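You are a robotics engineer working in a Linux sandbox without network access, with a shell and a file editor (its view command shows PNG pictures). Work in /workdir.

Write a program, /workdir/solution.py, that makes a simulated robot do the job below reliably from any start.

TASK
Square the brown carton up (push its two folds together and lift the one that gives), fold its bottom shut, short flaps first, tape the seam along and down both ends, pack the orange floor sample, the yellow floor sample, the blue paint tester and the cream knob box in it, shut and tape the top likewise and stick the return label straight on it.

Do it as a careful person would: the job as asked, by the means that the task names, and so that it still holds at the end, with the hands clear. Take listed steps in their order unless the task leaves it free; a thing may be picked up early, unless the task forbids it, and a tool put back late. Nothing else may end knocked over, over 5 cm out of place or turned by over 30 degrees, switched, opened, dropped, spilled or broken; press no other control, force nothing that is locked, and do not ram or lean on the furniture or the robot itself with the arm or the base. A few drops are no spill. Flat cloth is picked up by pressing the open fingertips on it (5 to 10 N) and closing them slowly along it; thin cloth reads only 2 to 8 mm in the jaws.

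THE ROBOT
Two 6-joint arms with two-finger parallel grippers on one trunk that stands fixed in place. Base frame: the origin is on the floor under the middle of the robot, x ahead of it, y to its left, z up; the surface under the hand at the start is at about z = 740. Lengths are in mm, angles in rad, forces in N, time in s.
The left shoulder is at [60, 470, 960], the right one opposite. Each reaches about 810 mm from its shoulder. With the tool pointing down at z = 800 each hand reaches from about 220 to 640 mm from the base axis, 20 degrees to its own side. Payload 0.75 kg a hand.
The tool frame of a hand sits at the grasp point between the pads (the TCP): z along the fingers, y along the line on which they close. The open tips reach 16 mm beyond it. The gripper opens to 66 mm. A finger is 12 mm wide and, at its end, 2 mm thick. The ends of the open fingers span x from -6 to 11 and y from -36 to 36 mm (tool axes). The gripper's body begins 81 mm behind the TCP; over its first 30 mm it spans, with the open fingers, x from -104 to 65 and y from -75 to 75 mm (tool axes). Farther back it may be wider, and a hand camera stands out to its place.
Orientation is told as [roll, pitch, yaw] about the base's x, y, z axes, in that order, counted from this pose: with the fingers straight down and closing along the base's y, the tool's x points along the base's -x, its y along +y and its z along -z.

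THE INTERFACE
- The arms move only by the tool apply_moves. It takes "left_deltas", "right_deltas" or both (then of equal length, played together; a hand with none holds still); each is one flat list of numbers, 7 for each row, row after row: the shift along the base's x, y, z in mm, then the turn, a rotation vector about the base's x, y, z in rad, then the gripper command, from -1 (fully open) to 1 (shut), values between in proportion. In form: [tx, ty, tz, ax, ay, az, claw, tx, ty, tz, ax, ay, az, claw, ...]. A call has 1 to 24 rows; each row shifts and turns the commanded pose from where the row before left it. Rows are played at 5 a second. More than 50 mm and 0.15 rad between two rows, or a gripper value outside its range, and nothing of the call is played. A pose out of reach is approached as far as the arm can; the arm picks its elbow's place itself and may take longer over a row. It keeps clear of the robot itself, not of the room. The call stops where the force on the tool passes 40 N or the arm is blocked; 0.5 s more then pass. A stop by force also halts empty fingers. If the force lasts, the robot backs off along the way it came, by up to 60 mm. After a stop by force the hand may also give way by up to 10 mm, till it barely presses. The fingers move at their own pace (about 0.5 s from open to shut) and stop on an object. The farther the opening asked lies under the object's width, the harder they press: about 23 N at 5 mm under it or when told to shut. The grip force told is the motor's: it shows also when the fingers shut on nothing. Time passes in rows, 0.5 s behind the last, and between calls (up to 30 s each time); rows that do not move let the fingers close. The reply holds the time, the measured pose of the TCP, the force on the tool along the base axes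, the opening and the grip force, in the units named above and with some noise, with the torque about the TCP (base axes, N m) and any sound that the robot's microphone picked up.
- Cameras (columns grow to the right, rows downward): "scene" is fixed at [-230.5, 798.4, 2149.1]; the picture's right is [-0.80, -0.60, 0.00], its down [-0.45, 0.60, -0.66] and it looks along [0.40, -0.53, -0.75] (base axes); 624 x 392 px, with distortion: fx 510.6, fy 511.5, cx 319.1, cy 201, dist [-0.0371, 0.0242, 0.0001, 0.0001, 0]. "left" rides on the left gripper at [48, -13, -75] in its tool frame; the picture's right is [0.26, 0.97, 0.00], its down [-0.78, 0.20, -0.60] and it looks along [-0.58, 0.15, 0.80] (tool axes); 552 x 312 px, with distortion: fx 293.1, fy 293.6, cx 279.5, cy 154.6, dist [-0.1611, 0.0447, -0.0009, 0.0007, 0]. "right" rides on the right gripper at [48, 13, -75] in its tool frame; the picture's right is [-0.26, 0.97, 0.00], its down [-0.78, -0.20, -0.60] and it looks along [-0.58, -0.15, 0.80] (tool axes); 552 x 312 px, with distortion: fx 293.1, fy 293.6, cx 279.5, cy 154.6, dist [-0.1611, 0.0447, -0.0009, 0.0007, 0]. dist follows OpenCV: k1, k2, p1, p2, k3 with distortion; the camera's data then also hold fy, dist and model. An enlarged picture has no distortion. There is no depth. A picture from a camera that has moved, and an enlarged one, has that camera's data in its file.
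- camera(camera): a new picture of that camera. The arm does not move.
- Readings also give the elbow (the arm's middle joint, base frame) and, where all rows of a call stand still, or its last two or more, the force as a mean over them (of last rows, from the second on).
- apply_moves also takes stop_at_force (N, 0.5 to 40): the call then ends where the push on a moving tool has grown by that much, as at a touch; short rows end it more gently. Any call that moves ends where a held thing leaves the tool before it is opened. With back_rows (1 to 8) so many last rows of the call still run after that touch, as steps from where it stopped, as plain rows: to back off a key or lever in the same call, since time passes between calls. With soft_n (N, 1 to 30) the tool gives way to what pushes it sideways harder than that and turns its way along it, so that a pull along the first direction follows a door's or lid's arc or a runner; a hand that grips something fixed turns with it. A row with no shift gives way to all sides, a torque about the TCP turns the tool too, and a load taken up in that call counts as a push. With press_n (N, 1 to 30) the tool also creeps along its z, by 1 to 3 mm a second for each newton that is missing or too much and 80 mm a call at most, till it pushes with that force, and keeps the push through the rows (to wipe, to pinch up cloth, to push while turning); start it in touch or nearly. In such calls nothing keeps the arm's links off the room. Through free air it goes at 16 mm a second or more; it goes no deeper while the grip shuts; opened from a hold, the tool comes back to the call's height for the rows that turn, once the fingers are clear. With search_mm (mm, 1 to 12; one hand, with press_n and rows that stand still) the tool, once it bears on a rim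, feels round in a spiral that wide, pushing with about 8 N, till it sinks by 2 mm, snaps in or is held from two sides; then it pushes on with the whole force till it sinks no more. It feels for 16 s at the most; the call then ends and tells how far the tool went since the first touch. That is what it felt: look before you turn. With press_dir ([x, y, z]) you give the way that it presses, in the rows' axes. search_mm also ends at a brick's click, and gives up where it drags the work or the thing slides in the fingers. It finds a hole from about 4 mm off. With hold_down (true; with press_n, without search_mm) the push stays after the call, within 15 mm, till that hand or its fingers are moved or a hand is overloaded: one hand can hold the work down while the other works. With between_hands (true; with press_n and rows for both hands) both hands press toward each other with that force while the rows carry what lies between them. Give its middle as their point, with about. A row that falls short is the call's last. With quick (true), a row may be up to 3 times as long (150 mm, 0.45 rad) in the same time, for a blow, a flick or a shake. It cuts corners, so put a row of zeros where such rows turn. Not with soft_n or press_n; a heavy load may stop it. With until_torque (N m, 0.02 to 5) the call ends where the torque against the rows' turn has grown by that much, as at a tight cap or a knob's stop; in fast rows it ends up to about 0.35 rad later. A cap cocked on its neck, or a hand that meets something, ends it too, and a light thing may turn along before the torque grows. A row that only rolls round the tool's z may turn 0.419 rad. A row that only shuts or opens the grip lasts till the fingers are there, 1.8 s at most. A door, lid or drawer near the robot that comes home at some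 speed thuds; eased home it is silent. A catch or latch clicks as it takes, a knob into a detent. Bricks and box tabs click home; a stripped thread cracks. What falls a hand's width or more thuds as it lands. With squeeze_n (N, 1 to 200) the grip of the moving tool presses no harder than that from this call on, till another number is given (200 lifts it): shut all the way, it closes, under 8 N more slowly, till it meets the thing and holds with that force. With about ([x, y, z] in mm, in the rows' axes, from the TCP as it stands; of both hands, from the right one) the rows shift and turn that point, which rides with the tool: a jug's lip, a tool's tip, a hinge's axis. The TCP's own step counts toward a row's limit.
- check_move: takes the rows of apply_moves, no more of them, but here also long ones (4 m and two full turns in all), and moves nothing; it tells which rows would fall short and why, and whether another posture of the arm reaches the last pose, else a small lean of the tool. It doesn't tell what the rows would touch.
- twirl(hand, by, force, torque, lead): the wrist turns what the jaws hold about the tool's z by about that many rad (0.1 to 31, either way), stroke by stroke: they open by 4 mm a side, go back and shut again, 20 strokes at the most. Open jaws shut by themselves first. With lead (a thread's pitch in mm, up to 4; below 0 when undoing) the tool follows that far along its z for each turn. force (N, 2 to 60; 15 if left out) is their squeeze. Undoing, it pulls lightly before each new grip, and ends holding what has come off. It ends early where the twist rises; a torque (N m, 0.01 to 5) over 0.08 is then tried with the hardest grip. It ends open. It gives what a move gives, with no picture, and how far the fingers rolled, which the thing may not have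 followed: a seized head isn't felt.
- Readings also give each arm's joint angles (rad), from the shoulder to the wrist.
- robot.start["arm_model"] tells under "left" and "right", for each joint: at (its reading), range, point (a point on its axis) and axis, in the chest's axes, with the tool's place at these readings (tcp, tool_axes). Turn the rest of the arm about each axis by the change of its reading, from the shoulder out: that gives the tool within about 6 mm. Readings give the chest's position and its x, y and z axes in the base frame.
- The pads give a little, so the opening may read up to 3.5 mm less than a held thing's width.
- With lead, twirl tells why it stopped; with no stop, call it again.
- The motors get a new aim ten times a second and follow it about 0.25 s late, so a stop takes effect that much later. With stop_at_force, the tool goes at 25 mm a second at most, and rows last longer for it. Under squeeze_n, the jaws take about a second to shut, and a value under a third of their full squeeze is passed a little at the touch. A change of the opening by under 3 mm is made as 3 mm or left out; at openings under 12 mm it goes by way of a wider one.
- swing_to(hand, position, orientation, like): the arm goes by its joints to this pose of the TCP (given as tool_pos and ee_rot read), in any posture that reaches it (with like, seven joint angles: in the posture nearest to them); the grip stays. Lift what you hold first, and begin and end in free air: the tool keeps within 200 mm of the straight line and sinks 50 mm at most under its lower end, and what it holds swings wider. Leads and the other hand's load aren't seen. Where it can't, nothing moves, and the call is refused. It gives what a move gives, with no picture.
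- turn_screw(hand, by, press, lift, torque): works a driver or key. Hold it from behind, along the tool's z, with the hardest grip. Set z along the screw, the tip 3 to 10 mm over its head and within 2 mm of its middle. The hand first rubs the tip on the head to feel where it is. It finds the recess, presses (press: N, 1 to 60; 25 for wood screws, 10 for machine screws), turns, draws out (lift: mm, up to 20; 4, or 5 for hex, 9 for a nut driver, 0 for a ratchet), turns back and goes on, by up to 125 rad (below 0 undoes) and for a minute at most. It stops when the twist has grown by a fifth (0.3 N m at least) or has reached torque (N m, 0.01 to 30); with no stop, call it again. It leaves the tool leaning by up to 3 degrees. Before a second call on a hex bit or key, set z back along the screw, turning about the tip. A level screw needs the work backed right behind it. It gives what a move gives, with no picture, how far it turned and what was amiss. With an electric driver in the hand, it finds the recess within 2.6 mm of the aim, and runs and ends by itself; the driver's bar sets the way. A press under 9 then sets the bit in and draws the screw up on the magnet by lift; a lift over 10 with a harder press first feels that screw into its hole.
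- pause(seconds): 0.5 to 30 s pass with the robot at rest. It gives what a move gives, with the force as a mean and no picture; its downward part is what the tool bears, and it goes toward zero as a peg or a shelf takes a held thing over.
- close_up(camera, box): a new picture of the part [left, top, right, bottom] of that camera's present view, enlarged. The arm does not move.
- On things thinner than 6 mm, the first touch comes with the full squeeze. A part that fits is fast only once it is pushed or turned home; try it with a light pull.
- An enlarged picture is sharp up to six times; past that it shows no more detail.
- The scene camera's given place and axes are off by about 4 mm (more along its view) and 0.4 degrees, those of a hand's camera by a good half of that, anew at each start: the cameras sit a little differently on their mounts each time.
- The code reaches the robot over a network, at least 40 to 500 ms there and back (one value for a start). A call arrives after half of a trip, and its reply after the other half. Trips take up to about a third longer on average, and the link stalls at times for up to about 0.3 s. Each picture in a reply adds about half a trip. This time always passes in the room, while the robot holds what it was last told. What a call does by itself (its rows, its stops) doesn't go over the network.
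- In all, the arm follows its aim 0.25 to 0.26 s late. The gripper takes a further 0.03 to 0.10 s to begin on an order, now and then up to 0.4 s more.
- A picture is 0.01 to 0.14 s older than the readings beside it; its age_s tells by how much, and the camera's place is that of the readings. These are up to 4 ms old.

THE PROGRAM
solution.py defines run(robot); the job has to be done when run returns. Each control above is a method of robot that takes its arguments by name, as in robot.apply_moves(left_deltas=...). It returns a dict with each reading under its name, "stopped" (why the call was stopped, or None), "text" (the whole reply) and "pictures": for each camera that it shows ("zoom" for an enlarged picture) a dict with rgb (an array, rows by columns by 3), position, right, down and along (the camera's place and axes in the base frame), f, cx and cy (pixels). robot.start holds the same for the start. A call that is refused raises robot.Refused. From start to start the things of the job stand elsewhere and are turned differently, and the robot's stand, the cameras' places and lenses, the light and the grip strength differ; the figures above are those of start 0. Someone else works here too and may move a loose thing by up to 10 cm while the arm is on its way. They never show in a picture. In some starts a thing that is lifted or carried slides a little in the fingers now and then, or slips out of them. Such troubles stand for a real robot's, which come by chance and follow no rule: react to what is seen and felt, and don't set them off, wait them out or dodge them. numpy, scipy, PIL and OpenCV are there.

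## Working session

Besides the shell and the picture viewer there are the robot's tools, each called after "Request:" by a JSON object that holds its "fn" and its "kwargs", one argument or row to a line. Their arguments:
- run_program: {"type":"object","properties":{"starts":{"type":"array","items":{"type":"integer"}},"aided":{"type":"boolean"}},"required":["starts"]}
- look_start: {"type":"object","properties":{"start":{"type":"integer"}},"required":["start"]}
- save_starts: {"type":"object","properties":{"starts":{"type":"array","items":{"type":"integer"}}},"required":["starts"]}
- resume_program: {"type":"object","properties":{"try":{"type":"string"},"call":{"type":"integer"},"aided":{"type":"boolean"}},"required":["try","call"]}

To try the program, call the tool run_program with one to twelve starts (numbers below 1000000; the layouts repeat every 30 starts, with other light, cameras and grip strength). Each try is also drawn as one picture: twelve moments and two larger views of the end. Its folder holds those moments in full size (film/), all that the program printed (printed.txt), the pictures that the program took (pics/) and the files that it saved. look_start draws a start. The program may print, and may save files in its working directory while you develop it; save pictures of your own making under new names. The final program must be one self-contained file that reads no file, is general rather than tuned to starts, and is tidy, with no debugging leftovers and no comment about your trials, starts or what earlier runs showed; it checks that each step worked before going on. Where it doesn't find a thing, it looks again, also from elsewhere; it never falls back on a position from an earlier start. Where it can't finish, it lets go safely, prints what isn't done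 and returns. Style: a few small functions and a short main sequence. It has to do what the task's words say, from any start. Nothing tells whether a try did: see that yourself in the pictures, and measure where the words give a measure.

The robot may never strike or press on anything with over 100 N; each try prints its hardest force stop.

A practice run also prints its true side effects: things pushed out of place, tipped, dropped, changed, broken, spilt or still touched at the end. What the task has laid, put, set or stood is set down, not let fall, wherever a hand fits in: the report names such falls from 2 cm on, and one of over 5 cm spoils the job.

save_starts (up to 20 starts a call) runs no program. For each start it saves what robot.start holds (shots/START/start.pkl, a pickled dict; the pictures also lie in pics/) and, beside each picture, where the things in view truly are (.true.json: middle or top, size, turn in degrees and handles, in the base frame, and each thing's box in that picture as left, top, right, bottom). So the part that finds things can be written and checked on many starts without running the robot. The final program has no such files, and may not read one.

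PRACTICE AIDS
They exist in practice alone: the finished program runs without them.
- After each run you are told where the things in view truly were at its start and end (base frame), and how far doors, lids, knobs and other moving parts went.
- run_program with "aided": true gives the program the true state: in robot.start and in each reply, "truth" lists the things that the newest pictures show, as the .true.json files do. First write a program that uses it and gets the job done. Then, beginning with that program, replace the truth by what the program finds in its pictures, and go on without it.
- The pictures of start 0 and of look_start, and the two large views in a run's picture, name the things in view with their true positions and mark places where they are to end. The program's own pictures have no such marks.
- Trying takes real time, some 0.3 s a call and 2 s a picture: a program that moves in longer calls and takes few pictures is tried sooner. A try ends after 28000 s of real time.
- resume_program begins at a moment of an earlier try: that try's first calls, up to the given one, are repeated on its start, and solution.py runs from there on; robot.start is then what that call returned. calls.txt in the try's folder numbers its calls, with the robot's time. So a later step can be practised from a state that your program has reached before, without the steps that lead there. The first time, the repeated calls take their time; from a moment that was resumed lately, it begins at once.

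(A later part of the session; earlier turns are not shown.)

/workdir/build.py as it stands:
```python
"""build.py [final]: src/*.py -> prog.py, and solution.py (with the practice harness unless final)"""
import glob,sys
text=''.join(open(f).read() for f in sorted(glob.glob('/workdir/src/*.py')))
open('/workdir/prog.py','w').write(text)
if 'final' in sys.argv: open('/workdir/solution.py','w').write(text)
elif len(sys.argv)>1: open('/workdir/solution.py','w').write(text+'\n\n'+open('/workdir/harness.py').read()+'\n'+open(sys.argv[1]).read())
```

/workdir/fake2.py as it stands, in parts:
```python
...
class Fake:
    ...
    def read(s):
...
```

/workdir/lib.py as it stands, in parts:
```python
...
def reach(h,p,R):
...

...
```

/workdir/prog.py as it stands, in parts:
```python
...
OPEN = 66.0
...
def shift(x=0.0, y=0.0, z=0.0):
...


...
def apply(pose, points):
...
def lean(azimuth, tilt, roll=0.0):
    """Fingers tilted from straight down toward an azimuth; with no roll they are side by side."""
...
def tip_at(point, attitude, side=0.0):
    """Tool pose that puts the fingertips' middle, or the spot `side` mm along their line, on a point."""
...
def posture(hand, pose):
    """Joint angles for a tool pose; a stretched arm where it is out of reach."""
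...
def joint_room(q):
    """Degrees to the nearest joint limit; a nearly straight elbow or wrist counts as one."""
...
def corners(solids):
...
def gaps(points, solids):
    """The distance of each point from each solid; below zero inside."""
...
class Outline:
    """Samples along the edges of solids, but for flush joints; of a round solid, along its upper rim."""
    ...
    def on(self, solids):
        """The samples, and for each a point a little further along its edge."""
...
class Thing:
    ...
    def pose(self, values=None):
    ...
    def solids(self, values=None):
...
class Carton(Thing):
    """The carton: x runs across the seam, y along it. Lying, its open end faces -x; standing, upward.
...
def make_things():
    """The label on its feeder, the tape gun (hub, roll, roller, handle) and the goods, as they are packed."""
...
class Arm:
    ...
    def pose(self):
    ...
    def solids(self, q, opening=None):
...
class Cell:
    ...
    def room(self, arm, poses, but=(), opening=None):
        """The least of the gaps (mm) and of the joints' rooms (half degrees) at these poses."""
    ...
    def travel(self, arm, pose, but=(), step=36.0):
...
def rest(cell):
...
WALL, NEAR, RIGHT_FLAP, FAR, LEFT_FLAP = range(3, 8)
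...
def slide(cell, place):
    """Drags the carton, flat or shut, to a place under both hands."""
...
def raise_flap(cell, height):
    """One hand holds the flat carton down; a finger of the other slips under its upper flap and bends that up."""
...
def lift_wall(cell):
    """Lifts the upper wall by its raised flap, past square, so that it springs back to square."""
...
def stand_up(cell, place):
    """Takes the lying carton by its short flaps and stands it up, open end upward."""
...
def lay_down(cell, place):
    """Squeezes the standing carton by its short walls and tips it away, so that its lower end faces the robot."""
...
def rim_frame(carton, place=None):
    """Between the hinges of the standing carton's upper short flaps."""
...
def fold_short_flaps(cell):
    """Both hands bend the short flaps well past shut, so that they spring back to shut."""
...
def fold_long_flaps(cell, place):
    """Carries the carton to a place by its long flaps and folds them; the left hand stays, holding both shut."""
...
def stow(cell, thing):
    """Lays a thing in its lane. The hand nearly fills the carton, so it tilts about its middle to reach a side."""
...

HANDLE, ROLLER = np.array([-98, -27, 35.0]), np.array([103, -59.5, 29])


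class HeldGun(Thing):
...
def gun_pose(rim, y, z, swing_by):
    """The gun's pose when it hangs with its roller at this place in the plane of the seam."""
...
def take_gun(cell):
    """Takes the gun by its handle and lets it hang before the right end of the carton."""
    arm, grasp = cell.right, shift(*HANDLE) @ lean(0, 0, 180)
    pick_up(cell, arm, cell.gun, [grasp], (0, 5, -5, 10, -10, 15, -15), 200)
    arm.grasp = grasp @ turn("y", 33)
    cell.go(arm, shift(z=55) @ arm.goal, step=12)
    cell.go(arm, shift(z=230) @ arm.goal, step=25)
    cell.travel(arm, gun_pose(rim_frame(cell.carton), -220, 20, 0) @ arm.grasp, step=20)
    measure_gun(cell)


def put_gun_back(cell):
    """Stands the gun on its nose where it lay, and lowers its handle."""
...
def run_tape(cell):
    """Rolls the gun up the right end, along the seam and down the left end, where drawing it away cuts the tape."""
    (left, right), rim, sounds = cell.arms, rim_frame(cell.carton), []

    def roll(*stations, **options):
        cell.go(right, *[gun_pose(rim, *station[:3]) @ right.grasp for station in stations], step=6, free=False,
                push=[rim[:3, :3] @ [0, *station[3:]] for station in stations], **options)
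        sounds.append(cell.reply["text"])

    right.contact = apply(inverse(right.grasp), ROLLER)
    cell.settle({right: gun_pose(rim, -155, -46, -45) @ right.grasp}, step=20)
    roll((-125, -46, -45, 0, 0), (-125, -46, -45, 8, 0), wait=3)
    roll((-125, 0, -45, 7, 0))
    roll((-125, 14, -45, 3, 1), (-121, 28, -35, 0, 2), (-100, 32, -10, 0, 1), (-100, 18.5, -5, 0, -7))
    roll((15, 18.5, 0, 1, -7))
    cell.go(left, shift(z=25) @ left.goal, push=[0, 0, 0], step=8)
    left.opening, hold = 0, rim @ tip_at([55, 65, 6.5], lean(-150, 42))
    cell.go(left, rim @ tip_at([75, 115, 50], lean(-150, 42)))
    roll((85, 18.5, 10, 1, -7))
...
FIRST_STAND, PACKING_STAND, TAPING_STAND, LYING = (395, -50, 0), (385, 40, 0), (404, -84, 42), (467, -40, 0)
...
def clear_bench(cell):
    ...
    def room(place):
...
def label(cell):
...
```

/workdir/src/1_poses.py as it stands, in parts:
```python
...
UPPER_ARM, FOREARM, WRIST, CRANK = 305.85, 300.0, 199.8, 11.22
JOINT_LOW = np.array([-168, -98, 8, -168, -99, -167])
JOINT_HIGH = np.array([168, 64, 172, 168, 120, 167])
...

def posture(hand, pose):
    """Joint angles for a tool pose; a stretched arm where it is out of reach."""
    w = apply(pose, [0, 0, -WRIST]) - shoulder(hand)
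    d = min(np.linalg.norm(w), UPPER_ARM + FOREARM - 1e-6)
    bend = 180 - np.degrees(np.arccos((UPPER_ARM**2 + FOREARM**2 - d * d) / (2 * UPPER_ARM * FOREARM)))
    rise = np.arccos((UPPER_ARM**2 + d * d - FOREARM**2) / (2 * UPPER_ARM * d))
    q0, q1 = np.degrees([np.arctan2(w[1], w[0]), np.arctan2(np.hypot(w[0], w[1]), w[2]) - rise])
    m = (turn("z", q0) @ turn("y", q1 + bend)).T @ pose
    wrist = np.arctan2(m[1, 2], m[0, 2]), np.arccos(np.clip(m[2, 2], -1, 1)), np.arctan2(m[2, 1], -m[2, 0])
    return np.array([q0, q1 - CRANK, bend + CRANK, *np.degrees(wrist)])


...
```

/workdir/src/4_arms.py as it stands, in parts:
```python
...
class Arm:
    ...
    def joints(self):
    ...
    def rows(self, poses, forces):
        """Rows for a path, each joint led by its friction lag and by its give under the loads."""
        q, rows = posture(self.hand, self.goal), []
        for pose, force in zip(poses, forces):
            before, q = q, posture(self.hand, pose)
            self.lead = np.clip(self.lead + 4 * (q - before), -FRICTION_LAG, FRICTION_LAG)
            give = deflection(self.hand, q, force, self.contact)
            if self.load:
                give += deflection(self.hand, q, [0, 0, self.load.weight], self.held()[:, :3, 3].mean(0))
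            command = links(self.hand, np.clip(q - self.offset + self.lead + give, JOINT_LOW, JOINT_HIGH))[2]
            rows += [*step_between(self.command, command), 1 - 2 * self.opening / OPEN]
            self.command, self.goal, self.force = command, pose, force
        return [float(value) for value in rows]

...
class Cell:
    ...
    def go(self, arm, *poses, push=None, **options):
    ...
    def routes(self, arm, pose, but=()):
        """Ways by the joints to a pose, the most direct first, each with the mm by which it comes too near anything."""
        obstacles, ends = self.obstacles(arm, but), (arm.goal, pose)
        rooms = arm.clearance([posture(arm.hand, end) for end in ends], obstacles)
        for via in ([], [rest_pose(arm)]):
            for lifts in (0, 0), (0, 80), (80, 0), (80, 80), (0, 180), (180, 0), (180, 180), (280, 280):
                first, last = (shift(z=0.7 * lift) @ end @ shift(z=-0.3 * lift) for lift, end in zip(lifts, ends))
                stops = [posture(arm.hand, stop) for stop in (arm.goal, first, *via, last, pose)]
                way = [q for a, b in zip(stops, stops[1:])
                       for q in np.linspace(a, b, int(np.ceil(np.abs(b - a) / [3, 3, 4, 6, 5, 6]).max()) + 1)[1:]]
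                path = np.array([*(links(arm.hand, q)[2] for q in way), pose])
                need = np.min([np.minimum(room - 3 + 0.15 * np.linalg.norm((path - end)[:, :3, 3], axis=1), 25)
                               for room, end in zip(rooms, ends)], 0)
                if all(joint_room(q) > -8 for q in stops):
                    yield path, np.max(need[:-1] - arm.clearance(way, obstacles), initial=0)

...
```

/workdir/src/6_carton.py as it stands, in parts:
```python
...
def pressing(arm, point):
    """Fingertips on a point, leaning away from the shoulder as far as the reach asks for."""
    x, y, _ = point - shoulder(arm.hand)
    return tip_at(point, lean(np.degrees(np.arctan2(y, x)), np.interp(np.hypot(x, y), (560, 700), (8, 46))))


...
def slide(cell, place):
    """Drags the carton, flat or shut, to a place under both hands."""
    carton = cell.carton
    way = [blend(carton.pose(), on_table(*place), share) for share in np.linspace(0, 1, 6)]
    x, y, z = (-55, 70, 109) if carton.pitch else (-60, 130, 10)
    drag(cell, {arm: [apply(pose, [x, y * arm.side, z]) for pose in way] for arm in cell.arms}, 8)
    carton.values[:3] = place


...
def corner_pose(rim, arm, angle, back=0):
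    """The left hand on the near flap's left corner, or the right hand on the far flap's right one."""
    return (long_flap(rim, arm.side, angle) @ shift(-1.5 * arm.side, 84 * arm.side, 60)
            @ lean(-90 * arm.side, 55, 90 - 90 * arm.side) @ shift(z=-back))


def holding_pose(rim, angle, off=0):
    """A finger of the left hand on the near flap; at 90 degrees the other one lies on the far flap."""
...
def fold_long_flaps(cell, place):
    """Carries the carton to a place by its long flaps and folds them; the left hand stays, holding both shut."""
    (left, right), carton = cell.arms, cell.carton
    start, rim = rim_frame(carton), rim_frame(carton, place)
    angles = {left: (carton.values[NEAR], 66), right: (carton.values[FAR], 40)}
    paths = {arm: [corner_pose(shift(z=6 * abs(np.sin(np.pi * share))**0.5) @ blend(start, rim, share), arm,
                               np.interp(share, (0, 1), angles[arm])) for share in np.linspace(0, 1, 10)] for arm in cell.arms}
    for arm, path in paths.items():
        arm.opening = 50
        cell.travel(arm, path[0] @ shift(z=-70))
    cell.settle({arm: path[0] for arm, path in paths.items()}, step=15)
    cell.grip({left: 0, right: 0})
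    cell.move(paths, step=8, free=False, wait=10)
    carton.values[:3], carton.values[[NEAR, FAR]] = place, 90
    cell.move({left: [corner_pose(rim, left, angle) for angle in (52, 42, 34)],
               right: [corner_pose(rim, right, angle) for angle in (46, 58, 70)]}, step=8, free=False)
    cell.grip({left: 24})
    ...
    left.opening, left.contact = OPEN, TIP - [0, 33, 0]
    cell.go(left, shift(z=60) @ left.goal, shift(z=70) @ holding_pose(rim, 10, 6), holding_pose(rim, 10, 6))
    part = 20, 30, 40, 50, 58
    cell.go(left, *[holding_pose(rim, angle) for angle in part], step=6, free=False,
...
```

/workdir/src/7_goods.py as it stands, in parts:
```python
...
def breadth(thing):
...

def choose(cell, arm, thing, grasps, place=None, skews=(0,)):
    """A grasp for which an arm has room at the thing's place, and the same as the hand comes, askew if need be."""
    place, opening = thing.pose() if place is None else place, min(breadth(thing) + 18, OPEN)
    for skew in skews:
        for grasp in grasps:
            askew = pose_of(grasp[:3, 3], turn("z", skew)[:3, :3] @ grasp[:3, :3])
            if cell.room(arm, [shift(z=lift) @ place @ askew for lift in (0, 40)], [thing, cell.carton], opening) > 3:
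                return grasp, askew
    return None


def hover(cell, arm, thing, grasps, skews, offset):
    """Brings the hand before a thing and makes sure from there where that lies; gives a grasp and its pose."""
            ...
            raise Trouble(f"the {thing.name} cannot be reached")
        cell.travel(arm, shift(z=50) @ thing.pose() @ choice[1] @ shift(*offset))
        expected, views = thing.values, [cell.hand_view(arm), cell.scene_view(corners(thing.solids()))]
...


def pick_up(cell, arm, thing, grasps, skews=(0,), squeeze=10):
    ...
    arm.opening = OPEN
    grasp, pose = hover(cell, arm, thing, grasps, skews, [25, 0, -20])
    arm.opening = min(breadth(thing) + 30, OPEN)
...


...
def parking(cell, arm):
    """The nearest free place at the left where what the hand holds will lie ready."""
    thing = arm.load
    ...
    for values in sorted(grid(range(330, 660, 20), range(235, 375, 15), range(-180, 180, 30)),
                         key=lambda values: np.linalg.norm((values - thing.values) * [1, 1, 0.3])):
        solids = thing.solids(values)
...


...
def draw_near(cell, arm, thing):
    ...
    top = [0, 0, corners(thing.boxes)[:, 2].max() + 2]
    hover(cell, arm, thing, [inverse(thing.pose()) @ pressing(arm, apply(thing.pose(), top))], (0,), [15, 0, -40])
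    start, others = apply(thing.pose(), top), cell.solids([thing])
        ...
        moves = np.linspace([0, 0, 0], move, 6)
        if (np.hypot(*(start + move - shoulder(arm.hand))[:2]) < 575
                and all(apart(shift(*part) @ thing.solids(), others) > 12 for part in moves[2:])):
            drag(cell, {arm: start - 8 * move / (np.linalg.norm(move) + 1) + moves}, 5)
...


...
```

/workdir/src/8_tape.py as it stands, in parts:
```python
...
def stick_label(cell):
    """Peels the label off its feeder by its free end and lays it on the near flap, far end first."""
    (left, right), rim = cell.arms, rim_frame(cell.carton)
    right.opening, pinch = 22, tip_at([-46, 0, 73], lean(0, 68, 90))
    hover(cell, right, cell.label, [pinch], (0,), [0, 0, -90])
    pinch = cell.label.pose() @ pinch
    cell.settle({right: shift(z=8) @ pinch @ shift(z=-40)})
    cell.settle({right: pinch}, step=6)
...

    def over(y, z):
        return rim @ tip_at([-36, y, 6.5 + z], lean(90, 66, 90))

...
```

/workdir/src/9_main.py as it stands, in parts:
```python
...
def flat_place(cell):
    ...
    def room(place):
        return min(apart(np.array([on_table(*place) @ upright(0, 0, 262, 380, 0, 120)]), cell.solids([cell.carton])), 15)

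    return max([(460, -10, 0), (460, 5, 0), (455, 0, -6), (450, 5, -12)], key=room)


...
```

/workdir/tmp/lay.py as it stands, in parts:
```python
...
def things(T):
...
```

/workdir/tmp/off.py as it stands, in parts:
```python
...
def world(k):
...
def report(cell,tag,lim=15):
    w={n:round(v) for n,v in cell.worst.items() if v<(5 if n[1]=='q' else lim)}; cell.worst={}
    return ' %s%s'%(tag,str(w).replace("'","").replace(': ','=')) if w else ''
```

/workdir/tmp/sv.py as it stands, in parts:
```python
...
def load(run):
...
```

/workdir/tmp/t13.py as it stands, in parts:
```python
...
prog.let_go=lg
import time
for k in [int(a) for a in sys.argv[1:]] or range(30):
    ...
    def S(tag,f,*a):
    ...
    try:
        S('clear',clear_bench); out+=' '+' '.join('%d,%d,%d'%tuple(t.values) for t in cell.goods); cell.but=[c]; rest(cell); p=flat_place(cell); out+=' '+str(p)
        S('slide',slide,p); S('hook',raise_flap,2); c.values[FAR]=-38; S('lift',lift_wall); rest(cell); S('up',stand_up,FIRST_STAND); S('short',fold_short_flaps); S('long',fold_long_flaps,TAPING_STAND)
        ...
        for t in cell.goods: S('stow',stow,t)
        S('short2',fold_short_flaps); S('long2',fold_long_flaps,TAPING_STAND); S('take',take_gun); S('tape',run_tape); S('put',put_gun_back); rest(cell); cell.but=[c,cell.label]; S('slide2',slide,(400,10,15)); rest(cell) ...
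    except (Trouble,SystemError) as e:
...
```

```bash
cd /workdir; python3 - <<'EOF'
s=open('/workdir/src/7_goods.py').read()
s=s.replace('''def choose(''','''def above(pose):
    return shift(z=50) @ pose @ shift(25, 0, -20)


def choose(''')
s=s.replace("[shift(z=lift) @ place @ askew for lift in (0, 40)]","[place @ askew, above(place @ askew)]")
s=s.replace("def hover(cell, arm, thing, grasps, skews, offset):","def hover(cell, arm, thing, grasps, skews=(0,)):")
s=s.replace("shift(z=50) @ thing.pose() @ choice[1] @ shift(*offset))","above(thing.pose() @ choice[1]))")
s=s.replace("grasps, skews, [25, 0, -20])","grasps, skews)").replace(", (0,), [15, 0, -40])",")")
s=s.replace("key=lambda values: np.linalg.norm((values - thing.values) * [1, 1, 0.3])):","key=lambda values: values[0] - 2 * values[1] + 0.2 * abs(values[2] - thing.values[2])):")
s=s.replace("The nearest free place at the left where","A free place, far to the left, where")
s=s.replace("[:2]) < 575","[:2]) < 585").replace("others) > 12 for","others) > 9 for")
open('/workdir/src/7_goods.py','w').write(s)
s=open('/workdir/src/8_tape.py').read()
s=s.replace("[pinch], (0,), [0, 0, -90])","[pinch])")
open('/workdir/src/8_tape.py','w').write(s)
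EOF
python3 build.py; cd tmp; cat > t14.py <<'EOF'
from off import *
for p in [(x,y,a) for a in (-5,0,5) for x in (445,455,465) for y in (-25,-5,15)][int(sys.argv[1])::2]:
    r,cell=world(0); c=cell.carton; cell.things=[c]; rest(cell); c.values[:3]=p; out=''
    try:
        raise_flap(cell,2); out+=report(cell,'h',6); c.values[FAR]=-38; lift_wall(cell); out+=report(cell,'l',6); rest(cell); stand_up(cell,FIRST_STAND); out+=report(cell,'u',6)
    except Exception as e: out+=' ERR'
    print(p,out)
EOF
(python3 t14.py 0 > o1 2>&1 &  python3 t14.py 1 >o2 2>&1; wait); sort o1 o2; cat > t15.py <<'EOF'
from off import *
prog.hover=lambda cell,arm,*a: cell.travel(arm,above(cell.label.pose()@a[1][0]))
for k in (20,5,17,22):
  for p in (TAPING_STAND,(400,10,15)):
    r,cell=world(k); c=cell.carton; cell.things=cell.things[:3]; rest(cell); c.values=np.r_[p,90,90,90,90,90.]; c.pitch=90; c.sealed=True; cell.but=[c]; cell.worst={}
    try: stick_label(cell); print(k,p,report(cell,'',12))
    except Exception as e: print(k,p,e)
EOF
python3 t15.py
```

```text
(445, -25, -5)  l{Lplat=-6, Rplat=-5} u{Rq5=1, Lq5=0}
(445, -25, 0)  l{Lplat=-6} u{Lq5=4}
(445, -25, 5)  l{Lplat=-18, Rq3=0} u{Lplat=-2}
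(445, -5, -5)  l{Lplat=-6, Rplat=-5, Rq5=5} u{Rq5=0, Lq5=-3}
(445, -5, 0)  l{Lplat=-6} u{Lq5=1}
(445, -5, 5)  l{Lplat=-18, Rq3=4} u{Lplat=-2}
(445, 15, -5)  l{Lplat=-6, Rplat=-4, Rq5=0} u{Rq5=0, Lq5=-6}
(445, 15, 0)  l{Lplat=-6, Rq5=3} u{Lq5=-2}
(445, 15, 5)  h{Rq1=3} l{Lplat=-18} u{Lplat=-2, Lq5=2}
(455, -25, -5)  l{Lplat=4, Rplat=5} u{Rq5=0, Lq5=0}
(455, -25, 0)  l{Lplat=3} u{Lq5=5}
(455, -25, 5)  l{Lplat=-10, Rq3=-1}
(455, -5, -5)  l{Lplat=3, Rplat=5, Rq5=3} u{Rq5=0, Lq5=-3}
(455, -5, 0)  l{Lplat=3} u{Lq5=2}
(455, -5, 5)  h{Rq1=4} l{Lplat=-11, Rq3=3}
(455, 15, -5)  l{Lplat=4, Rplat=4, Rq5=0} u{Rq5=0, Lq5=-6}
(455, 15, 0)  h{Rq1=4} l{Lplat=3, Rq5=1} u{Lq5=-1}
(455, 15, 5)  h{Rq1=1} l{Lplat=-10, Rq5=4} u{Lq5=3}
(465, -25, -5)  u{Lq5=1}
(465, -25, 0)  u{Lq5=5}
(465, -25, 5)  l{Lplat=0, Rq3=-3} ERR
(465, -5, -5)  l{Rq5=2} u{Lq5=-2}
(465, -5, 0)  h{Rq1=5} l{Rq5=5} u{Lq5=2}
(465, -5, 5)  h{Rq1=2} l{Lplat=-1, Rq3=1}
(465, 15, -5)  h{Rq1=4} l{Rq5=0} u{Lq5=-5}
(465, 15, 0)  h{Rq1=2} l{Rq5=0} u{Lq5=-1}
(465, 15, 5)  h{Rq1=1} l{Lplat=0, Rq5=2} u{Lq5=3}
20 (404, -84, 42)  {Rlabel=3}
20 (400, 10, 15)  {Rlabel=3}
5 (404, -84, 42)  {Rlabel=3}
5 (400, 10, 15)  {Rlabel=3}
17 (404, -84, 42)  {Rlabel=3, Rtape =-12}
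17 (400, 10, 15)  {Rlabel=3, Rtape =-12}
22 (404, -84, 42)  {Rlabel=2, Rtape =-7, Rq3=-4}
22 (400, 10, 15)  {Rlabel=2, Rtape =-7, Rq3=-4}
```

```bash
cd /workdir; python3 - <<'EOF'
s=open('/workdir/src/6_carton.py').read()
s=s.replace('''    return tip_at(point, lean(np.degrees(np.arctan2(y, x)), np.interp(np.hypot(x, y), (560, 700), (8, 46))))
''','''    azimuth, far = np.degrees(np.arctan2(y, x)), np.interp(np.hypot(x, y), (580, 700), (0, 1))
    return tip_at(point, lean(azimuth, 8 + 38 * far, azimuth * max(1 - 2 * far, 0)))
''').replace("(-55, 70, 109)","(-50, 90, 109)")
open('/workdir/src/6_carton.py','w').write(s)
s=open('/workdir/src/7_goods.py').read()
s=s.replace("[thing, cell.carton], opening) > 3","[thing], opening) > 3")
open('/workdir/src/7_goods.py','w').write(s)
s=open('/workdir/src/8_tape.py').read()
s=s.replace('''    right.opening, pinch = 22, tip_at([-46, 0, 73], lean(0, 68, 90))
    hover(cell, right, cell.label, [pinch])
    pinch = cell.label.pose() @ pinch
''','''    right.opening = 22
    grasp, pinch = hover(cell, right, cell.label, [tip_at([-46, 0, 73], lean(azimuth, tilt, 90))
                                                   for azimuth in (0, -8, 8, -16, 16) for tilt in (68, 60, 52)])
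''').replace("lean(90, 66, 90))","lean(90 + np.degrees(np.arctan2(grasp[1, 2], grasp[0, 2])), 66, 90))")
open('/workdir/src/8_tape.py','w').write(s)
s=open('/workdir/src/7_goods.py').read()
s=s.replace("    place, opening = thing.pose() if place is None else place, min(breadth(thing) + 18, OPEN)\n","    place = thing.pose() if place is None else place\n    opening = 22 if thing is cell.label else min(breadth(thing) + 20, OPEN)\n")
open('/workdir/src/7_goods.py','w').write(s)
s=open('/workdir/src/9_main.py').read()
s=s.replace("cell.solids([cell.carton])), 15)","cell.solids([cell.carton])), 6)").replace("[(460, -10, 0), (460, 5, 0), (455, 0, -6), (450, 5, -12)]","[(462, -20, 0), (456, -20, -1), (460, -8, 0), (458, 4, 0), (455, -10, -4)]")
open('/workdir/src/9_main.py','w').write(s)
s=open('/workdir/tmp/t13.py').read()
s=s.replace("out+=' '+' '.join('%d,%d,%d'%tuple(t.values) for t in cell.goods); ","").replace("cell.but=[c,cell.label]; S('slide2',slide,(400,10,15)); rest(cell);","S('slide2',slide,(400,10,15)); rest(cell); cell.but=[cell.label];")
open('/workdir/tmp/t13.py','w').write(s)
s=open('/workdir/tmp/off.py').read()
s=s.replace("v<(5 if n[1]=='q' else lim)","v<(0 if n[1]=='q' else lim)")
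open('/workdir/tmp/off.py','w').write(s)
EOF
python3 build.py; cd tmp; (OMP_NUM_THREADS=1 python3 t13.py $(seq 0 2 29) > o1 2>&1 & OMP_NUM_THREADS=1 python3 t13.py $(seq 1 2 29) >o2 2>&1; wait); cat o1 o2 | cut -c1-300
```

```text
0  (462, -20, 0) long2{Lq4=0} tape{Rlabel=0} label{Rcarto=-1, Lcarto=-1} 386 1005 35s
2  clear{Lyello=-10} (462, -20, 0) stow{Lknob =1} long2{Lq4=0} label{Rcarto=-1, Lcarto=-1} 359 946 32s
4  (462, -20, 0) long2{Lq4=0} label{Rcarto=-1, Rtape =6, Lcarto=-1} 353 952 31s
6  clear{Lknob =2} (462, -20, 0) stow{Lyello=4} long2{Lq4=0} tape{Rlabel=5} label{Rcarto=-1, Lcarto=-1} 405 1071 36s
Traceback (most recent call last):
  File "/workdir/tmp/t13.py", line 25, in <module>
    S('short2',fold_short_flaps); S('long2',fold_long_flaps,TAPING_STAND); S('take',take_gun); S('tape',run_tape); S('put',put_gun_back); rest(cell); S('slide2',slide,(400,10,15)); rest(cell); cell.but=[cell.label]; S('label',stick_label)
                                                                                                                                                                                                                        ~^^^^^^^^^^^^^^^^^^^^^
  File "/workdir/tmp/t13.py", line 19, in S
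    f(cell,*a); out+=report(cell,tag,6)
    ~^^^^^^^^^
  File "/workdir/prog.py", line 1414, in stick_label
    cell.go(right, *[shift(*cell.label.pose()[:3, :3] @ [x, 0, z]) @ pinch for x, z in ((-5, 27), (-11, 52), (-21, 82), (-41, 132))], step=8)
    ~~~~~~~^^^^^^^^^^^^^^^^^^^^^^^^^^^^^^^^^^^^^^^^^^^^^^^^^^^^^^^^^^^^^^^^^^^^^^^^^^^^^^^^^^^^^^^^^^^^^^^^^^^^^^^^^^^^^^^^^^^^^^^^^^^^^^^^^^
  File "/workdir/prog.py", line 633, in go
    return self.move({arm: list(poses)}, push=None if push is None else {arm: push}, **options)
           ~~~~~~~~~^^^^^^^^^^^^^^^^^^^^^^^^^^^^^^^^^^^^^^^^^^^^^^^^^^^^^^^^^^^^^^^^^^^^^^^^^^^
  File "/workdir/prog.py", line 621, in move
    self.take(self.robot.apply_moves(**deltas, **options))
              ~~~~~~~~~~~~~~~~~~~~~~^^^^^^^^^^^^^^^^^^^^^
  File "/workdir/fake2.py", line 24, in apply_moves
    r=rows[h][i]; assert np.linalg.norm(r[:3])<=50 and np.linalg.norm(r[3:6])<=0.15,(h,r)
                         ^^^^^^^^^^^^^^^^^^^^^^^^^^^^^^^^^^^^^^^^^^^^^^^^^^^^^^^^^^
AssertionError: ('right', array([-2.9, -0. ,  7. , -0.3,  0. ,  0.2,  1. ]))
1  (462, -20, 0) [the tape gun cannot be reached ['take_gun', 'pick', 'pick_up', 'hover']] 153 367 11s
3  clear{Lknob =-13} (462, -20, 0) long2{Lq4=0} label{Rcarto=-1, Lcarto=-1} 390 1003 36s
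5  (455, -10, -4) lift{Lplat=3, Rplat=6} up{Lq5=-1} long2{Lq4=0} tape{Rlabel=3} label{Rcarto=-1, Lcarto=-1} 340 917 30s
7  (462, -20, 0) long2{Lq4=0} tape{Rlabel=3} label{Rcarto=-1, Lcarto=-1} 374 982 31s
Traceback (most recent call last):
  File "/workdir/tmp/t13.py", line 25, in <module>
    S('short2',fold_short_flaps); S('long2',fold_long_flaps,TAPING_STAND); S('take',take_gun); S('tape',run_tape); S('put',put_gun_back); rest(cell); S('slide2',slide,(400,10,15)); rest(cell); cell.but=[cell.label]; S('label',stick_label)
                                                                                                                                                                                                                        ~^^^^^^^^^^^^^^^^^^^^^
  File "/workdir/tmp/t13.py", line 19, in S
    f(cell,*a); out+=report(cell,tag,6)
    ~^^^^^^^^^
  File "/workdir/prog.py", line 1414, in stick_label
    cell.go(right, *[shift(*cell.label.pose()[:3, :3] @ [x, 0, z]) @ pinch for x, z in ((-5, 27), (-11, 52), (-21, 82), (-41, 132))], step=8)
    ~~~~~~~^^^^^^^^^^^^^^^^^^^^^^^^^^^^^^^^^^^^^^^^^^^^^^^^^^^^^^^^^^^^^^^^^^^^^^^^^^^^^^^^^^^^^^^^^^^^^^^^^^^^^^^^^^^^^^^^^^^^^^^^^^^^^^^^^^
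  File "/workdir/prog.py", line 633, in go
    return self.move({arm: list(poses)}, push=None if push is None else {arm: push}, **options)
           ~~~~~~~~~^^^^^^^^^^^^^^^^^^^^^^^^^^^^^^^^^^^^^^^^^^^^^^^^^^^^^^^^^^^^^^^^^^^^^^^^^^^
  File "/workdir/prog.py", line 621, in move
    self.take(self.robot.apply_moves(**deltas, **options))
              ~~~~~~~~~~~~~~~~~~~~~~^^^^^^^^^^^^^^^^^^^^^
  File "/workdir/fake2.py", line 24, in apply_moves
    r=rows[h][i]; assert np.linalg.norm(r[:3])<=50 and np.linalg.norm(r[3:6])<=0.15,(h,r)
                         ^^^^^^^^^^^^^^^^^^^^^^^^^^^^^^^^^^^^^^^^^^^^^^^^^^^^^^^^^^
AssertionError: ('right', array([-2.9, -0.6,  7.1, -0.3, -0.1,  0.2,  1. ]))
```

```bash
cd /workdir/tmp; cat > t16.py <<'EOF'
from off import *
gun=make_things()[1]
def pts(b):
    o=Outline(b,8,(0,1,2)); P=o.on(b)[0]; Q=P[(o.owners==1)|(o.owners==2)].copy(); Q[:,2]=4; return np.r_[P,Q]
P=pts(gun.boxes); grasp=shift(*HANDLE)@lean(0,33,180)
W=[world(k)[1] for k in range(30)]
ST=[(-145,-46,-45),(-125,-46,-45),(-125,14,-45),(-121,28,-35),(-100,18,-5),(15,18,0),(115,18,20),(145,10,45),(125,-48,55),(150,-48,45),(190,20,30),(200,60,15)]
for place in [(404,-84,42),(385,-84,42),(370,-84,42),(385,-60,42),(385,-84,35),(370,-100,35),(385,-84,50),(370,-60,50)]:
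    c=Carton(); c.pitch=90; c.values=np.r_[place,90,0,0,0,0.]; rim=rim_frame(c)
    jr=[round(joint_room(posture('right',gun_pose(rim,*s)@grasp))) for s in ST]
    cl=[round(min(gaps(apply(gun_pose(rim,*s),P),w.label.solids()).min() for s in ST[:3])) for w in W]
    print(place,'R joints',jr,'tight',{k:v for k,v in enumerate(cl) if v<10})
    r,cell=world(0); cell.things=[cell.carton]; cell.carton.pitch=90; cell.carton.values=np.r_[395,-50,0,90,0,90,0,90.]; rest(cell); cell.worst={}
    try: fold_long_flaps(cell,place); print('    ',{n:round(v) for n,v in cell.worst.items() if v<8},'corner x',corners(c.solids())[:,0].min().round())
    except Exception as e: print('    ERR')
EOF
python3 t16.py
```

```text
(404, -84, 42) R joints [34, 37, 41, 48, 31, 26, 51, 28, 22, 26, 28, 32] tight {}
     {'Lq4': 3} corner x 269.0
(385, -84, 42) R joints [38, 40, 44, 52, 30, 27, 53, 28, 21, 26, 28, 33] tight {}
     {'Lq4': 1} corner x 250.0
(370, -84, 42) R joints [40, 42, 47, 52, 29, 27, 53, 28, 21, 26, 28, 33] tight {}
     {'Lq4': -1} corner x 235.0
(385, -60, 42) R joints [38, 40, 44, 50, 28, 28, 48, 17, 15, 19, 14, 22] tight {}
     {'Lq4': 3} corner x 250.0
(385, -84, 35) R joints [46, 48, 53, 46, 25, 31, 46, -2, 8, 13, -8, 15] tight {}
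     {} corner x 254.0
(370, -100, 35) R joints [48, 50, 55, 48, 26, 31, 50, 15, 14, 19, 13, 24] tight {}
     {'Lq4': 8} corner x 239.0
(385, -84, 50) R joints [27, 30, 34, 42, 36, 26, 44, 40, 32, 37, 44, 47] tight {}
    ERR
(370, -60, 50) R joints [30, 33, 37, 45, 33, 26, 47, 34, 27, 31, 38, 40] tight {}
    ERR
```

```bash
cd /workdir/tmp; sed -i 's/c=Carton(); c.pitch=90;/c=Carton(); c.pitch=90; c.sealed=True;/; s/cell.carton.pitch=90; cell.carton.values=np.r_\[395,-50/cell.carton.pitch=90; cell.carton.sealed=True; cell.carton.values=np.r_[385,40/; s/for place in \[.*/for place in [(404,-84,42),(390,-84,42),(390,-65,42),(390,-65,38),(380,-75,38),(400,-60,42),(380,-50,42)]:/' t16.py; python3 t16.py
```

```text
(404, -84, 42) R joints [27, 29, 35, 44, 19, 12, 43, 26, 16, 21, 32, 44] tight {0: 0, 1: -5, 5: 8, 7: 8, 9: 5, 13: -5, 15: -5, 19: 2, 21: 0, 26: 0, 27: -36, 28: -5}
     {'Lq4': 0} corner x 269.0
(390, -84, 42) R joints [29, 31, 37, 47, 18, 13, 45, 26, 16, 21, 32, 44] tight {0: 5, 1: 0, 13: 0, 15: 0, 21: 7, 26: 3, 27: -36, 28: 0}
     {'Lq4': -2, 'Lq3': 4} corner x 255.0
(390, -65, 42) R joints [29, 31, 37, 46, 17, 14, 46, 21, 11, 17, 28, 40] tight {0: 9, 1: 0, 5: 6, 9: 0, 13: 0, 15: 0, 19: 3, 21: 0, 26: 2, 27: -36, 28: 0}
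     {'Lq4': -1, 'Lq3': 6} corner x 255.0
(390, -65, 38) R joints [33, 35, 42, 42, 13, 17, 44, 14, 4, 11, 21, 35] tight {1: 0, 9: 6, 13: 1, 15: 1, 27: -34, 28: 1}
     {'Lq4': 4} corner x 257.0
(380, -75, 38) R joints [35, 36, 43, 43, 13, 17, 46, 17, 7, 13, 24, 38] tight {1: 0, 27: -27}
     {'Lq4': 3} corner x 247.0
(400, -60, 42) R joints [27, 29, 36, 44, 17, 14, 45, 20, 10, 16, 27, 39] tight {1: -3, 5: -3, 9: -1, 13: -3, 15: -3, 19: 0, 20: 8, 21: 0, 25: 8, 26: 0, 27: -36, 28: -3}
     {'Lq4': 1} corner x 265.0
(380, -50, 42) R joints [30, 32, 39, 44, 15, 16, 44, 17, 7, 13, 24, 37] tight {1: 0, 5: 4, 9: 0, 12: 8, 13: 0, 15: 0, 21: 8, 27: -36, 28: 0}
     {'Lq4': 0, 'Lq3': 4} corner x 245.0
```

```bash
cd /workdir; sed -i 's/(404, -84, 42)/(388, -82, 40)/' src/9_main.py; sed -i 's/gun_pose(rim, -155, -46, -45)/gun_pose(rim, -143, -46, -45)/' src/8_tape.py; python3 - <<'EOF'
s=open('/workdir/src/8_tape.py').read()
s=s.replace("HANDLE, ROLLER = np.array([-98, -27, 35.0]), np.array([103, -59.5, 29])\n","HANDLE, ROLLER = np.array([-98, -27, 35.0]), np.array([103, -59.5, 29])\nGUN_SKEWS = 0, 6, -6, 10, -10, 14, -14, 17, -17\n")
s=s.replace("(0, 5, -5, 10, -10, 15, -15)","GUN_SKEWS")
s=s.replace('''    grasp, pinch = hover(cell, right, cell.label, [tip_at([-46, 0, 73], lean(azimuth, tilt, 90))
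                                                   for azimuth in (0, -8, 8, -16, 16) for tilt in (68, 60, 52)])
''','''    grasps = [tip_at([-46, 0, 73], lean(azimuth, tilt, 90)) for azimuth in (0, -8, 8, -16, 16) for tilt in (68, 60, 52)]
    grasp, pinch = hover(cell, right, cell.label, [grasp for grasp in grasps
                                                   if cell.room(right, [cell.label.pose() @ peel @ grasp for peel in PEEL]) > 3])
''').replace("[shift(*cell.label.pose()[:3, :3] @ [x, 0, z]) @ pinch for x, z in ((-5, 27), (-11, 52), (-21, 82), (-41, 132))]","[cell.label.pose() @ peel @ grasp for peel in PEEL]")
s=s.replace("GUN_SKEWS = 0,","PEEL = shift(-5, 0, 27), shift(-11, 0, 52), shift(-21, 0, 82), shift(-41, 0, 132)\nGUN_SKEWS = 0,")
open('/workdir/src/8_tape.py','w').write(s)
EOF
python3 build.py; cd tmp; cat > t17.py <<'EOF'
from off import *
import traceback
src=open('t13.py').read().split('import time')[0]; exec(src)
r,cell=world(int(sys.argv[1])); c=cell.carton; rest(cell); last={}
def watch(rows):
    for h in rows:
        q=r.q[h]
        if q[4]<14:
            f=[f for f in traceback.extract_stack() if 'prog' in f.filename and f.name not in('move','go','settle','grip','roll')]; key=(h[0],f[0].name,f[0].lineno,f[-1].name)
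            if key not in last or q[4]<last[key][4]: last[key]=q
r.watch=watch
clear_bench(cell); rest(cell); slide(cell,(462,-20,0)); rest(cell); raise_flap(cell,2); rest(cell); c.values[FAR]=-38; lift_wall(cell); rest(cell); stand_up(cell,FIRST_STAND); rest(cell); fold_short_flaps(cell); rest(cell); fold_long_flaps(cell,TAPING_STAND)
take_gun(cell); run_tape(cell); put_gun_back(cell); rest(cell); lay_down(cell,LYING); rest(cell); stand_up(cell,PACKING_STAND); rest(cell)
for t in cell.goods: stow(cell,t)
rest(cell); fold_short_flaps(cell); rest(cell); fold_long_flaps(cell,TAPING_STAND); take_gun(cell); run_tape(cell); put_gun_back(cell); rest(cell); slide(cell,(400,10,15)); rest(cell); stick_label(cell)
L=open('/workdir/prog.py').read().split('\n')
for k,q in last.items(): print(k,q.round(),L[k[2]-1].strip()[:70])
EOF
python3 t17.py 0
```

```text
('l', 'fold_long_flaps', 1118, 'fold_long_flaps') [ -63.   16.  106. -119.    9.   84.] cell.move({left: [corner_pose(rim, left, angle) for angle in (52, 42, 
('l', 'fold_long_flaps', 1120, 'fold_long_flaps') [ -63.   16.  106. -119.    9.   84.] cell.grip({left: 24})
('l', 'fold_long_flaps', 1121, 'fold_long_flaps') [ -62.   10.  112. -114.    9.   80.] cell.go(left, corner_pose(rim, left, 34, 60))
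('l', 'fold_long_flaps', 1123, 'fold_long_flaps') [-63.  10. 112. -87.   5.  56.] cell.go(left, shift(z=60) @ left.goal, shift(z=70) @ holding_pose(rim,
('l', 'lay_down', 1034, 'lay_down') [-54.  14. 104.  -5.  12. -50.] cell.move({arm: [squeeze(arm, share) for share in (0, 0, *shares)] for
('l', 'run_tape', 1390, 'run_tape') [-58.  27.  98. -14.  12.  17.] cell.go(left, rim @ tip_at([75, 115, 50], lean(-150, 42)))
```

```bash
cd /workdir; python3 - <<'EOF'
s=open('/workdir/src/1_poses.py').read()
s=s.replace('''def posture(hand, pose):
    """Joint angles for a tool pose; a stretched arm where it is out of reach."""''','''def posture(hand, pose, near=None):
    """Joint angles for a tool pose, with the wrist bent forward or as in a posture nearby."""''')
s=s.replace('''    return np.array([q0, q1 - CRANK, bend + CRANK, *np.degrees(wrist)])
''','''    q = np.array([q0, q1 - CRANK, bend + CRANK, *np.degrees(wrist)])
    flipped = np.r_[q[:3], q[3] % 360 - 180, -q[4], q[5] % 360 - 180]
    return q if near is None or np.abs(q - near).sum() <= np.abs(flipped - near).sum() else flipped
''')
open('/workdir/src/1_poses.py','w').write(s)
s=open('/workdir/src/4_arms.py').read()
s=s.replace("q, rows = posture(self.hand, self.goal), []","q, rows = posture(self.hand, self.goal, self.joints()), []").replace("before, q = q, posture(self.hand, pose)","before, q = q, posture(self.hand, pose, q)")
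s=s.replace('''                stops = [posture(arm.hand, stop) for stop in (arm.goal, first, *via, last, pose)]
''','''                stops = ([posture(arm.hand, stop, arm.joints()) for stop in (arm.goal, first)]
                         + [posture(arm.hand, stop) for stop in (*via, last, pose)])
''').replace("if all(joint_room(q) > -8 for q in stops):","if all(np.abs(q - np.clip(q, JOINT_LOW, JOINT_HIGH)).max() < 8 and q[2] > CRANK + 1 for q in stops):")
open('/workdir/src/4_arms.py','w').write(s)
s=open('/workdir/src/6_carton.py').read()
s=s.replace("lean(-90 * arm.side, 55, 90 - 90 * arm.side)","lean(-90 * arm.side, 58 + 3 * arm.side, 90 - 90 * arm.side)")
s=s.replace('''    cell.go(left, shift(z=60) @ left.goal, shift(z=70) @ holding_pose(rim, 10, 6), holding_pose(rim, 10, 6))
''','''    cell.travel(left, shift(z=70) @ holding_pose(rim, 10, 6), [carton])
    cell.go(left, holding_pose(rim, 10, 6))
''').replace("cell.go(left, corner_pose(rim, left, 34, 60))","cell.go(left, corner_pose(rim, left, 34, 60), shift(z=50) @ corner_pose(rim, left, 34, 70))")
open('/workdir/src/6_carton.py','w').write(s)
EOF
python3 build.py; sed -n 1,40p dev.py | cut -c1-260; python3 - <<'EOF'
import json
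T=json.load(open('/workdir/shots/20/pics/000_scene.true.json'))['things']
for t in T[:4]: print(t)
EOF
cd tmp; python3 t17.py 0
```

```text
"""development helpers round core.py"""
import pickle,os,glob,sys
from core import *
import core, lib, geo
np.set_printoptions(precision=1,suppress=True,linewidth=200)
def pr(T): return (T[:3,3],T[:3,:3])
class Dev(Arms):
    walls=False
    def __init__(s,robot):
        super().__init__(robot); s.log=[]; s.logf='/workdir/tmp/devlog/%s.pkl'%os.path.basename(os.getcwd()); s.T={}; s.mem={}
        if s.reading['time_s']>0.5:
            here=np.r_[s.reading['left_tool_pos'],s.reading['right_tool_pos']]; best=None
            for f in glob.glob('/workdir/tmp/devlog/*.pkl'):
                for t,p,st in pickle.load(open(f,'rb')):
                    d=np.abs(p-here).max()+abs(t-s.reading['time_s'])
                    if best is None or d<=best[0]: best=(d,st)
            if best and best[0]<3: s.restore(pickle.loads(best[1]))
            else: print('NO RESUME MATCH',best and best[0])
    def restore(s,st):
        s.goal,s.command,s.lead,s.opening,s.mem=st[:5]
        if len(st)>5: s.force,s.contact,s.load=st[5:8]
    def save(s):
        s.log.append((s.reading['time_s'],np.r_[s.reading['left_tool_pos'],s.reading['right_tool_pos']],pickle.dumps((s.goal,s.command,s.lead,s.opening,s.mem,s.force,s.contact,s.load))))
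        pickle.dump(s.log,open(s.logf,'wb'))
    def move(s,paths,**k):
        ok=super().move(paths,**k)
        if not ok and 'as much as was asked' not in str(s.reading['stopped']): print('!! t%.0f'%s.reading['time_s'],s.reading['stopped'],[l[:170] for l in s.reading['text'].split('\n') if 'out of reach' in l])
        s.T.update({t['name']:t for t in s.reading.get('truth',[])}); s.save(); return ok
    def cam(s,c):
        r=s.robot.camera(camera=c); s.T.update({t['name']:t for t in r.get('truth',[])}); return r['pictures'][c]
    def zoom(s,c,P,w):
        pic=s.cam(c); u,v=lib.project(pic,P)[0]; H,W=pic['rgb'].shape[:2]; hh=w*H/W; u=np.clip(u,w,W-w); v=np.clip(v,hh,H-hh)
        return s.robot.close_up(camera=c,box=[int(x) for x in(u-w,v-hh,u+w,v+hh)])['pictures']['zoom']
    def show(s,tag,*hands):
        print(tag,'t%.0f'%s.reading['time_s'],*['| %s tip %s err %s F %s w %.0f'%(h[0],s.tip(h),s.pose(h)[:3,3]-s.goal[h][:3,3],np.array(s.reading[h+'_force']).round(),s.width(h)) for h in hands],'|',s.st())
    def st(s):
        T={t['name']:t for t in s.reading.get('truth',[])}; c=T.get('brown carton',{})
        w=' '.join('%s%s'%(n[13].upper(),[int(x) for x in t['centre']]) for n,t in T.items() if n.endswith('wall') and n[13] in 'lr') if s.walls else ''
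        return '%s %s %s %s '%(c.get('centre'),c.get('yaw'),c.get('tilt'),w)+' '.join('%s:%.0f'%(''.join(w[0] for w in n[13:].split()),t['now']) for n,t in sorted(T.items()) if 'now' in t and abs(t['now'])>0.9 and 'back wall' not in n)
    def flat(s):
{'name': 'brown carton', 'centre': [428.0, 70.0, 742.0], 'size': [220.0, 101.0, 4.0], 'yaw': -90.0, 'tilt': 0, 'foot_top_z': [740.0, 743.0], 'box': [319, 233, 358, 247]}
{'name': 'orange floor sample', 'centre': [304.0, 298.0, 750.0], 'size': [100.0, 50.0, 20.0], 'yaw': 29.0, 'tilt': 0, 'foot_top_z': [740.0, 760.0], 'box': [343, 273, 391, 296]}
{'name': 'brown carton inside', 'top': [383.0, 70.0, 823.0], 'size': [208.0, 148.0], 'yaw': -90.0}
{'name': 'yellow floor sample', 'centre': [416.0, 275.0, 750.0], 'size': [120.0, 48.0, 20.0], 'yaw': -92.0, 'tilt': 0, 'foot_top_z': [740.0, 760.0], 'box': [303, 241, 346, 285]}
('l', 'fold_long_flaps', 1121, 'fold_long_flaps') [ -65.   16.  109. -168.   13.  133.] cell.move({left: [corner_pose(rim, left, angle) for angle in (52, 42, 
('l', 'fold_long_flaps', 1123, 'fold_long_flaps') [ -65.   16.  109. -168.   13.  133.] cell.grip({left: 24})
('l', 'fold_long_flaps', 1124, 'fold_long_flaps') [ -64.   -2.  117. -124.    3.   87.] cell.go(left, corner_pose(rim, left, 34, 60), shift(z=50) @ corner_pos
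('l', 'fold_long_flaps', 1126, 'travel') [ -65.    1.  115. -121.    6.   85.] cell.travel(left, shift(z=70) @ holding_pose(rim, 10, 6), [carton])
('l', 'lay_down', 1037, 'lay_down') [-54.  14. 104.  -5.  12. -50.] cell.move({arm: [squeeze(arm, share) for share in (0, 0, *shares)] for
('l', 'run_tape', 1394, 'run_tape') [-58.  27.  98. -14.  12.  17.] cell.go(left, rim @ tip_at([75, 115, 50], lean(-150, 42)))
```

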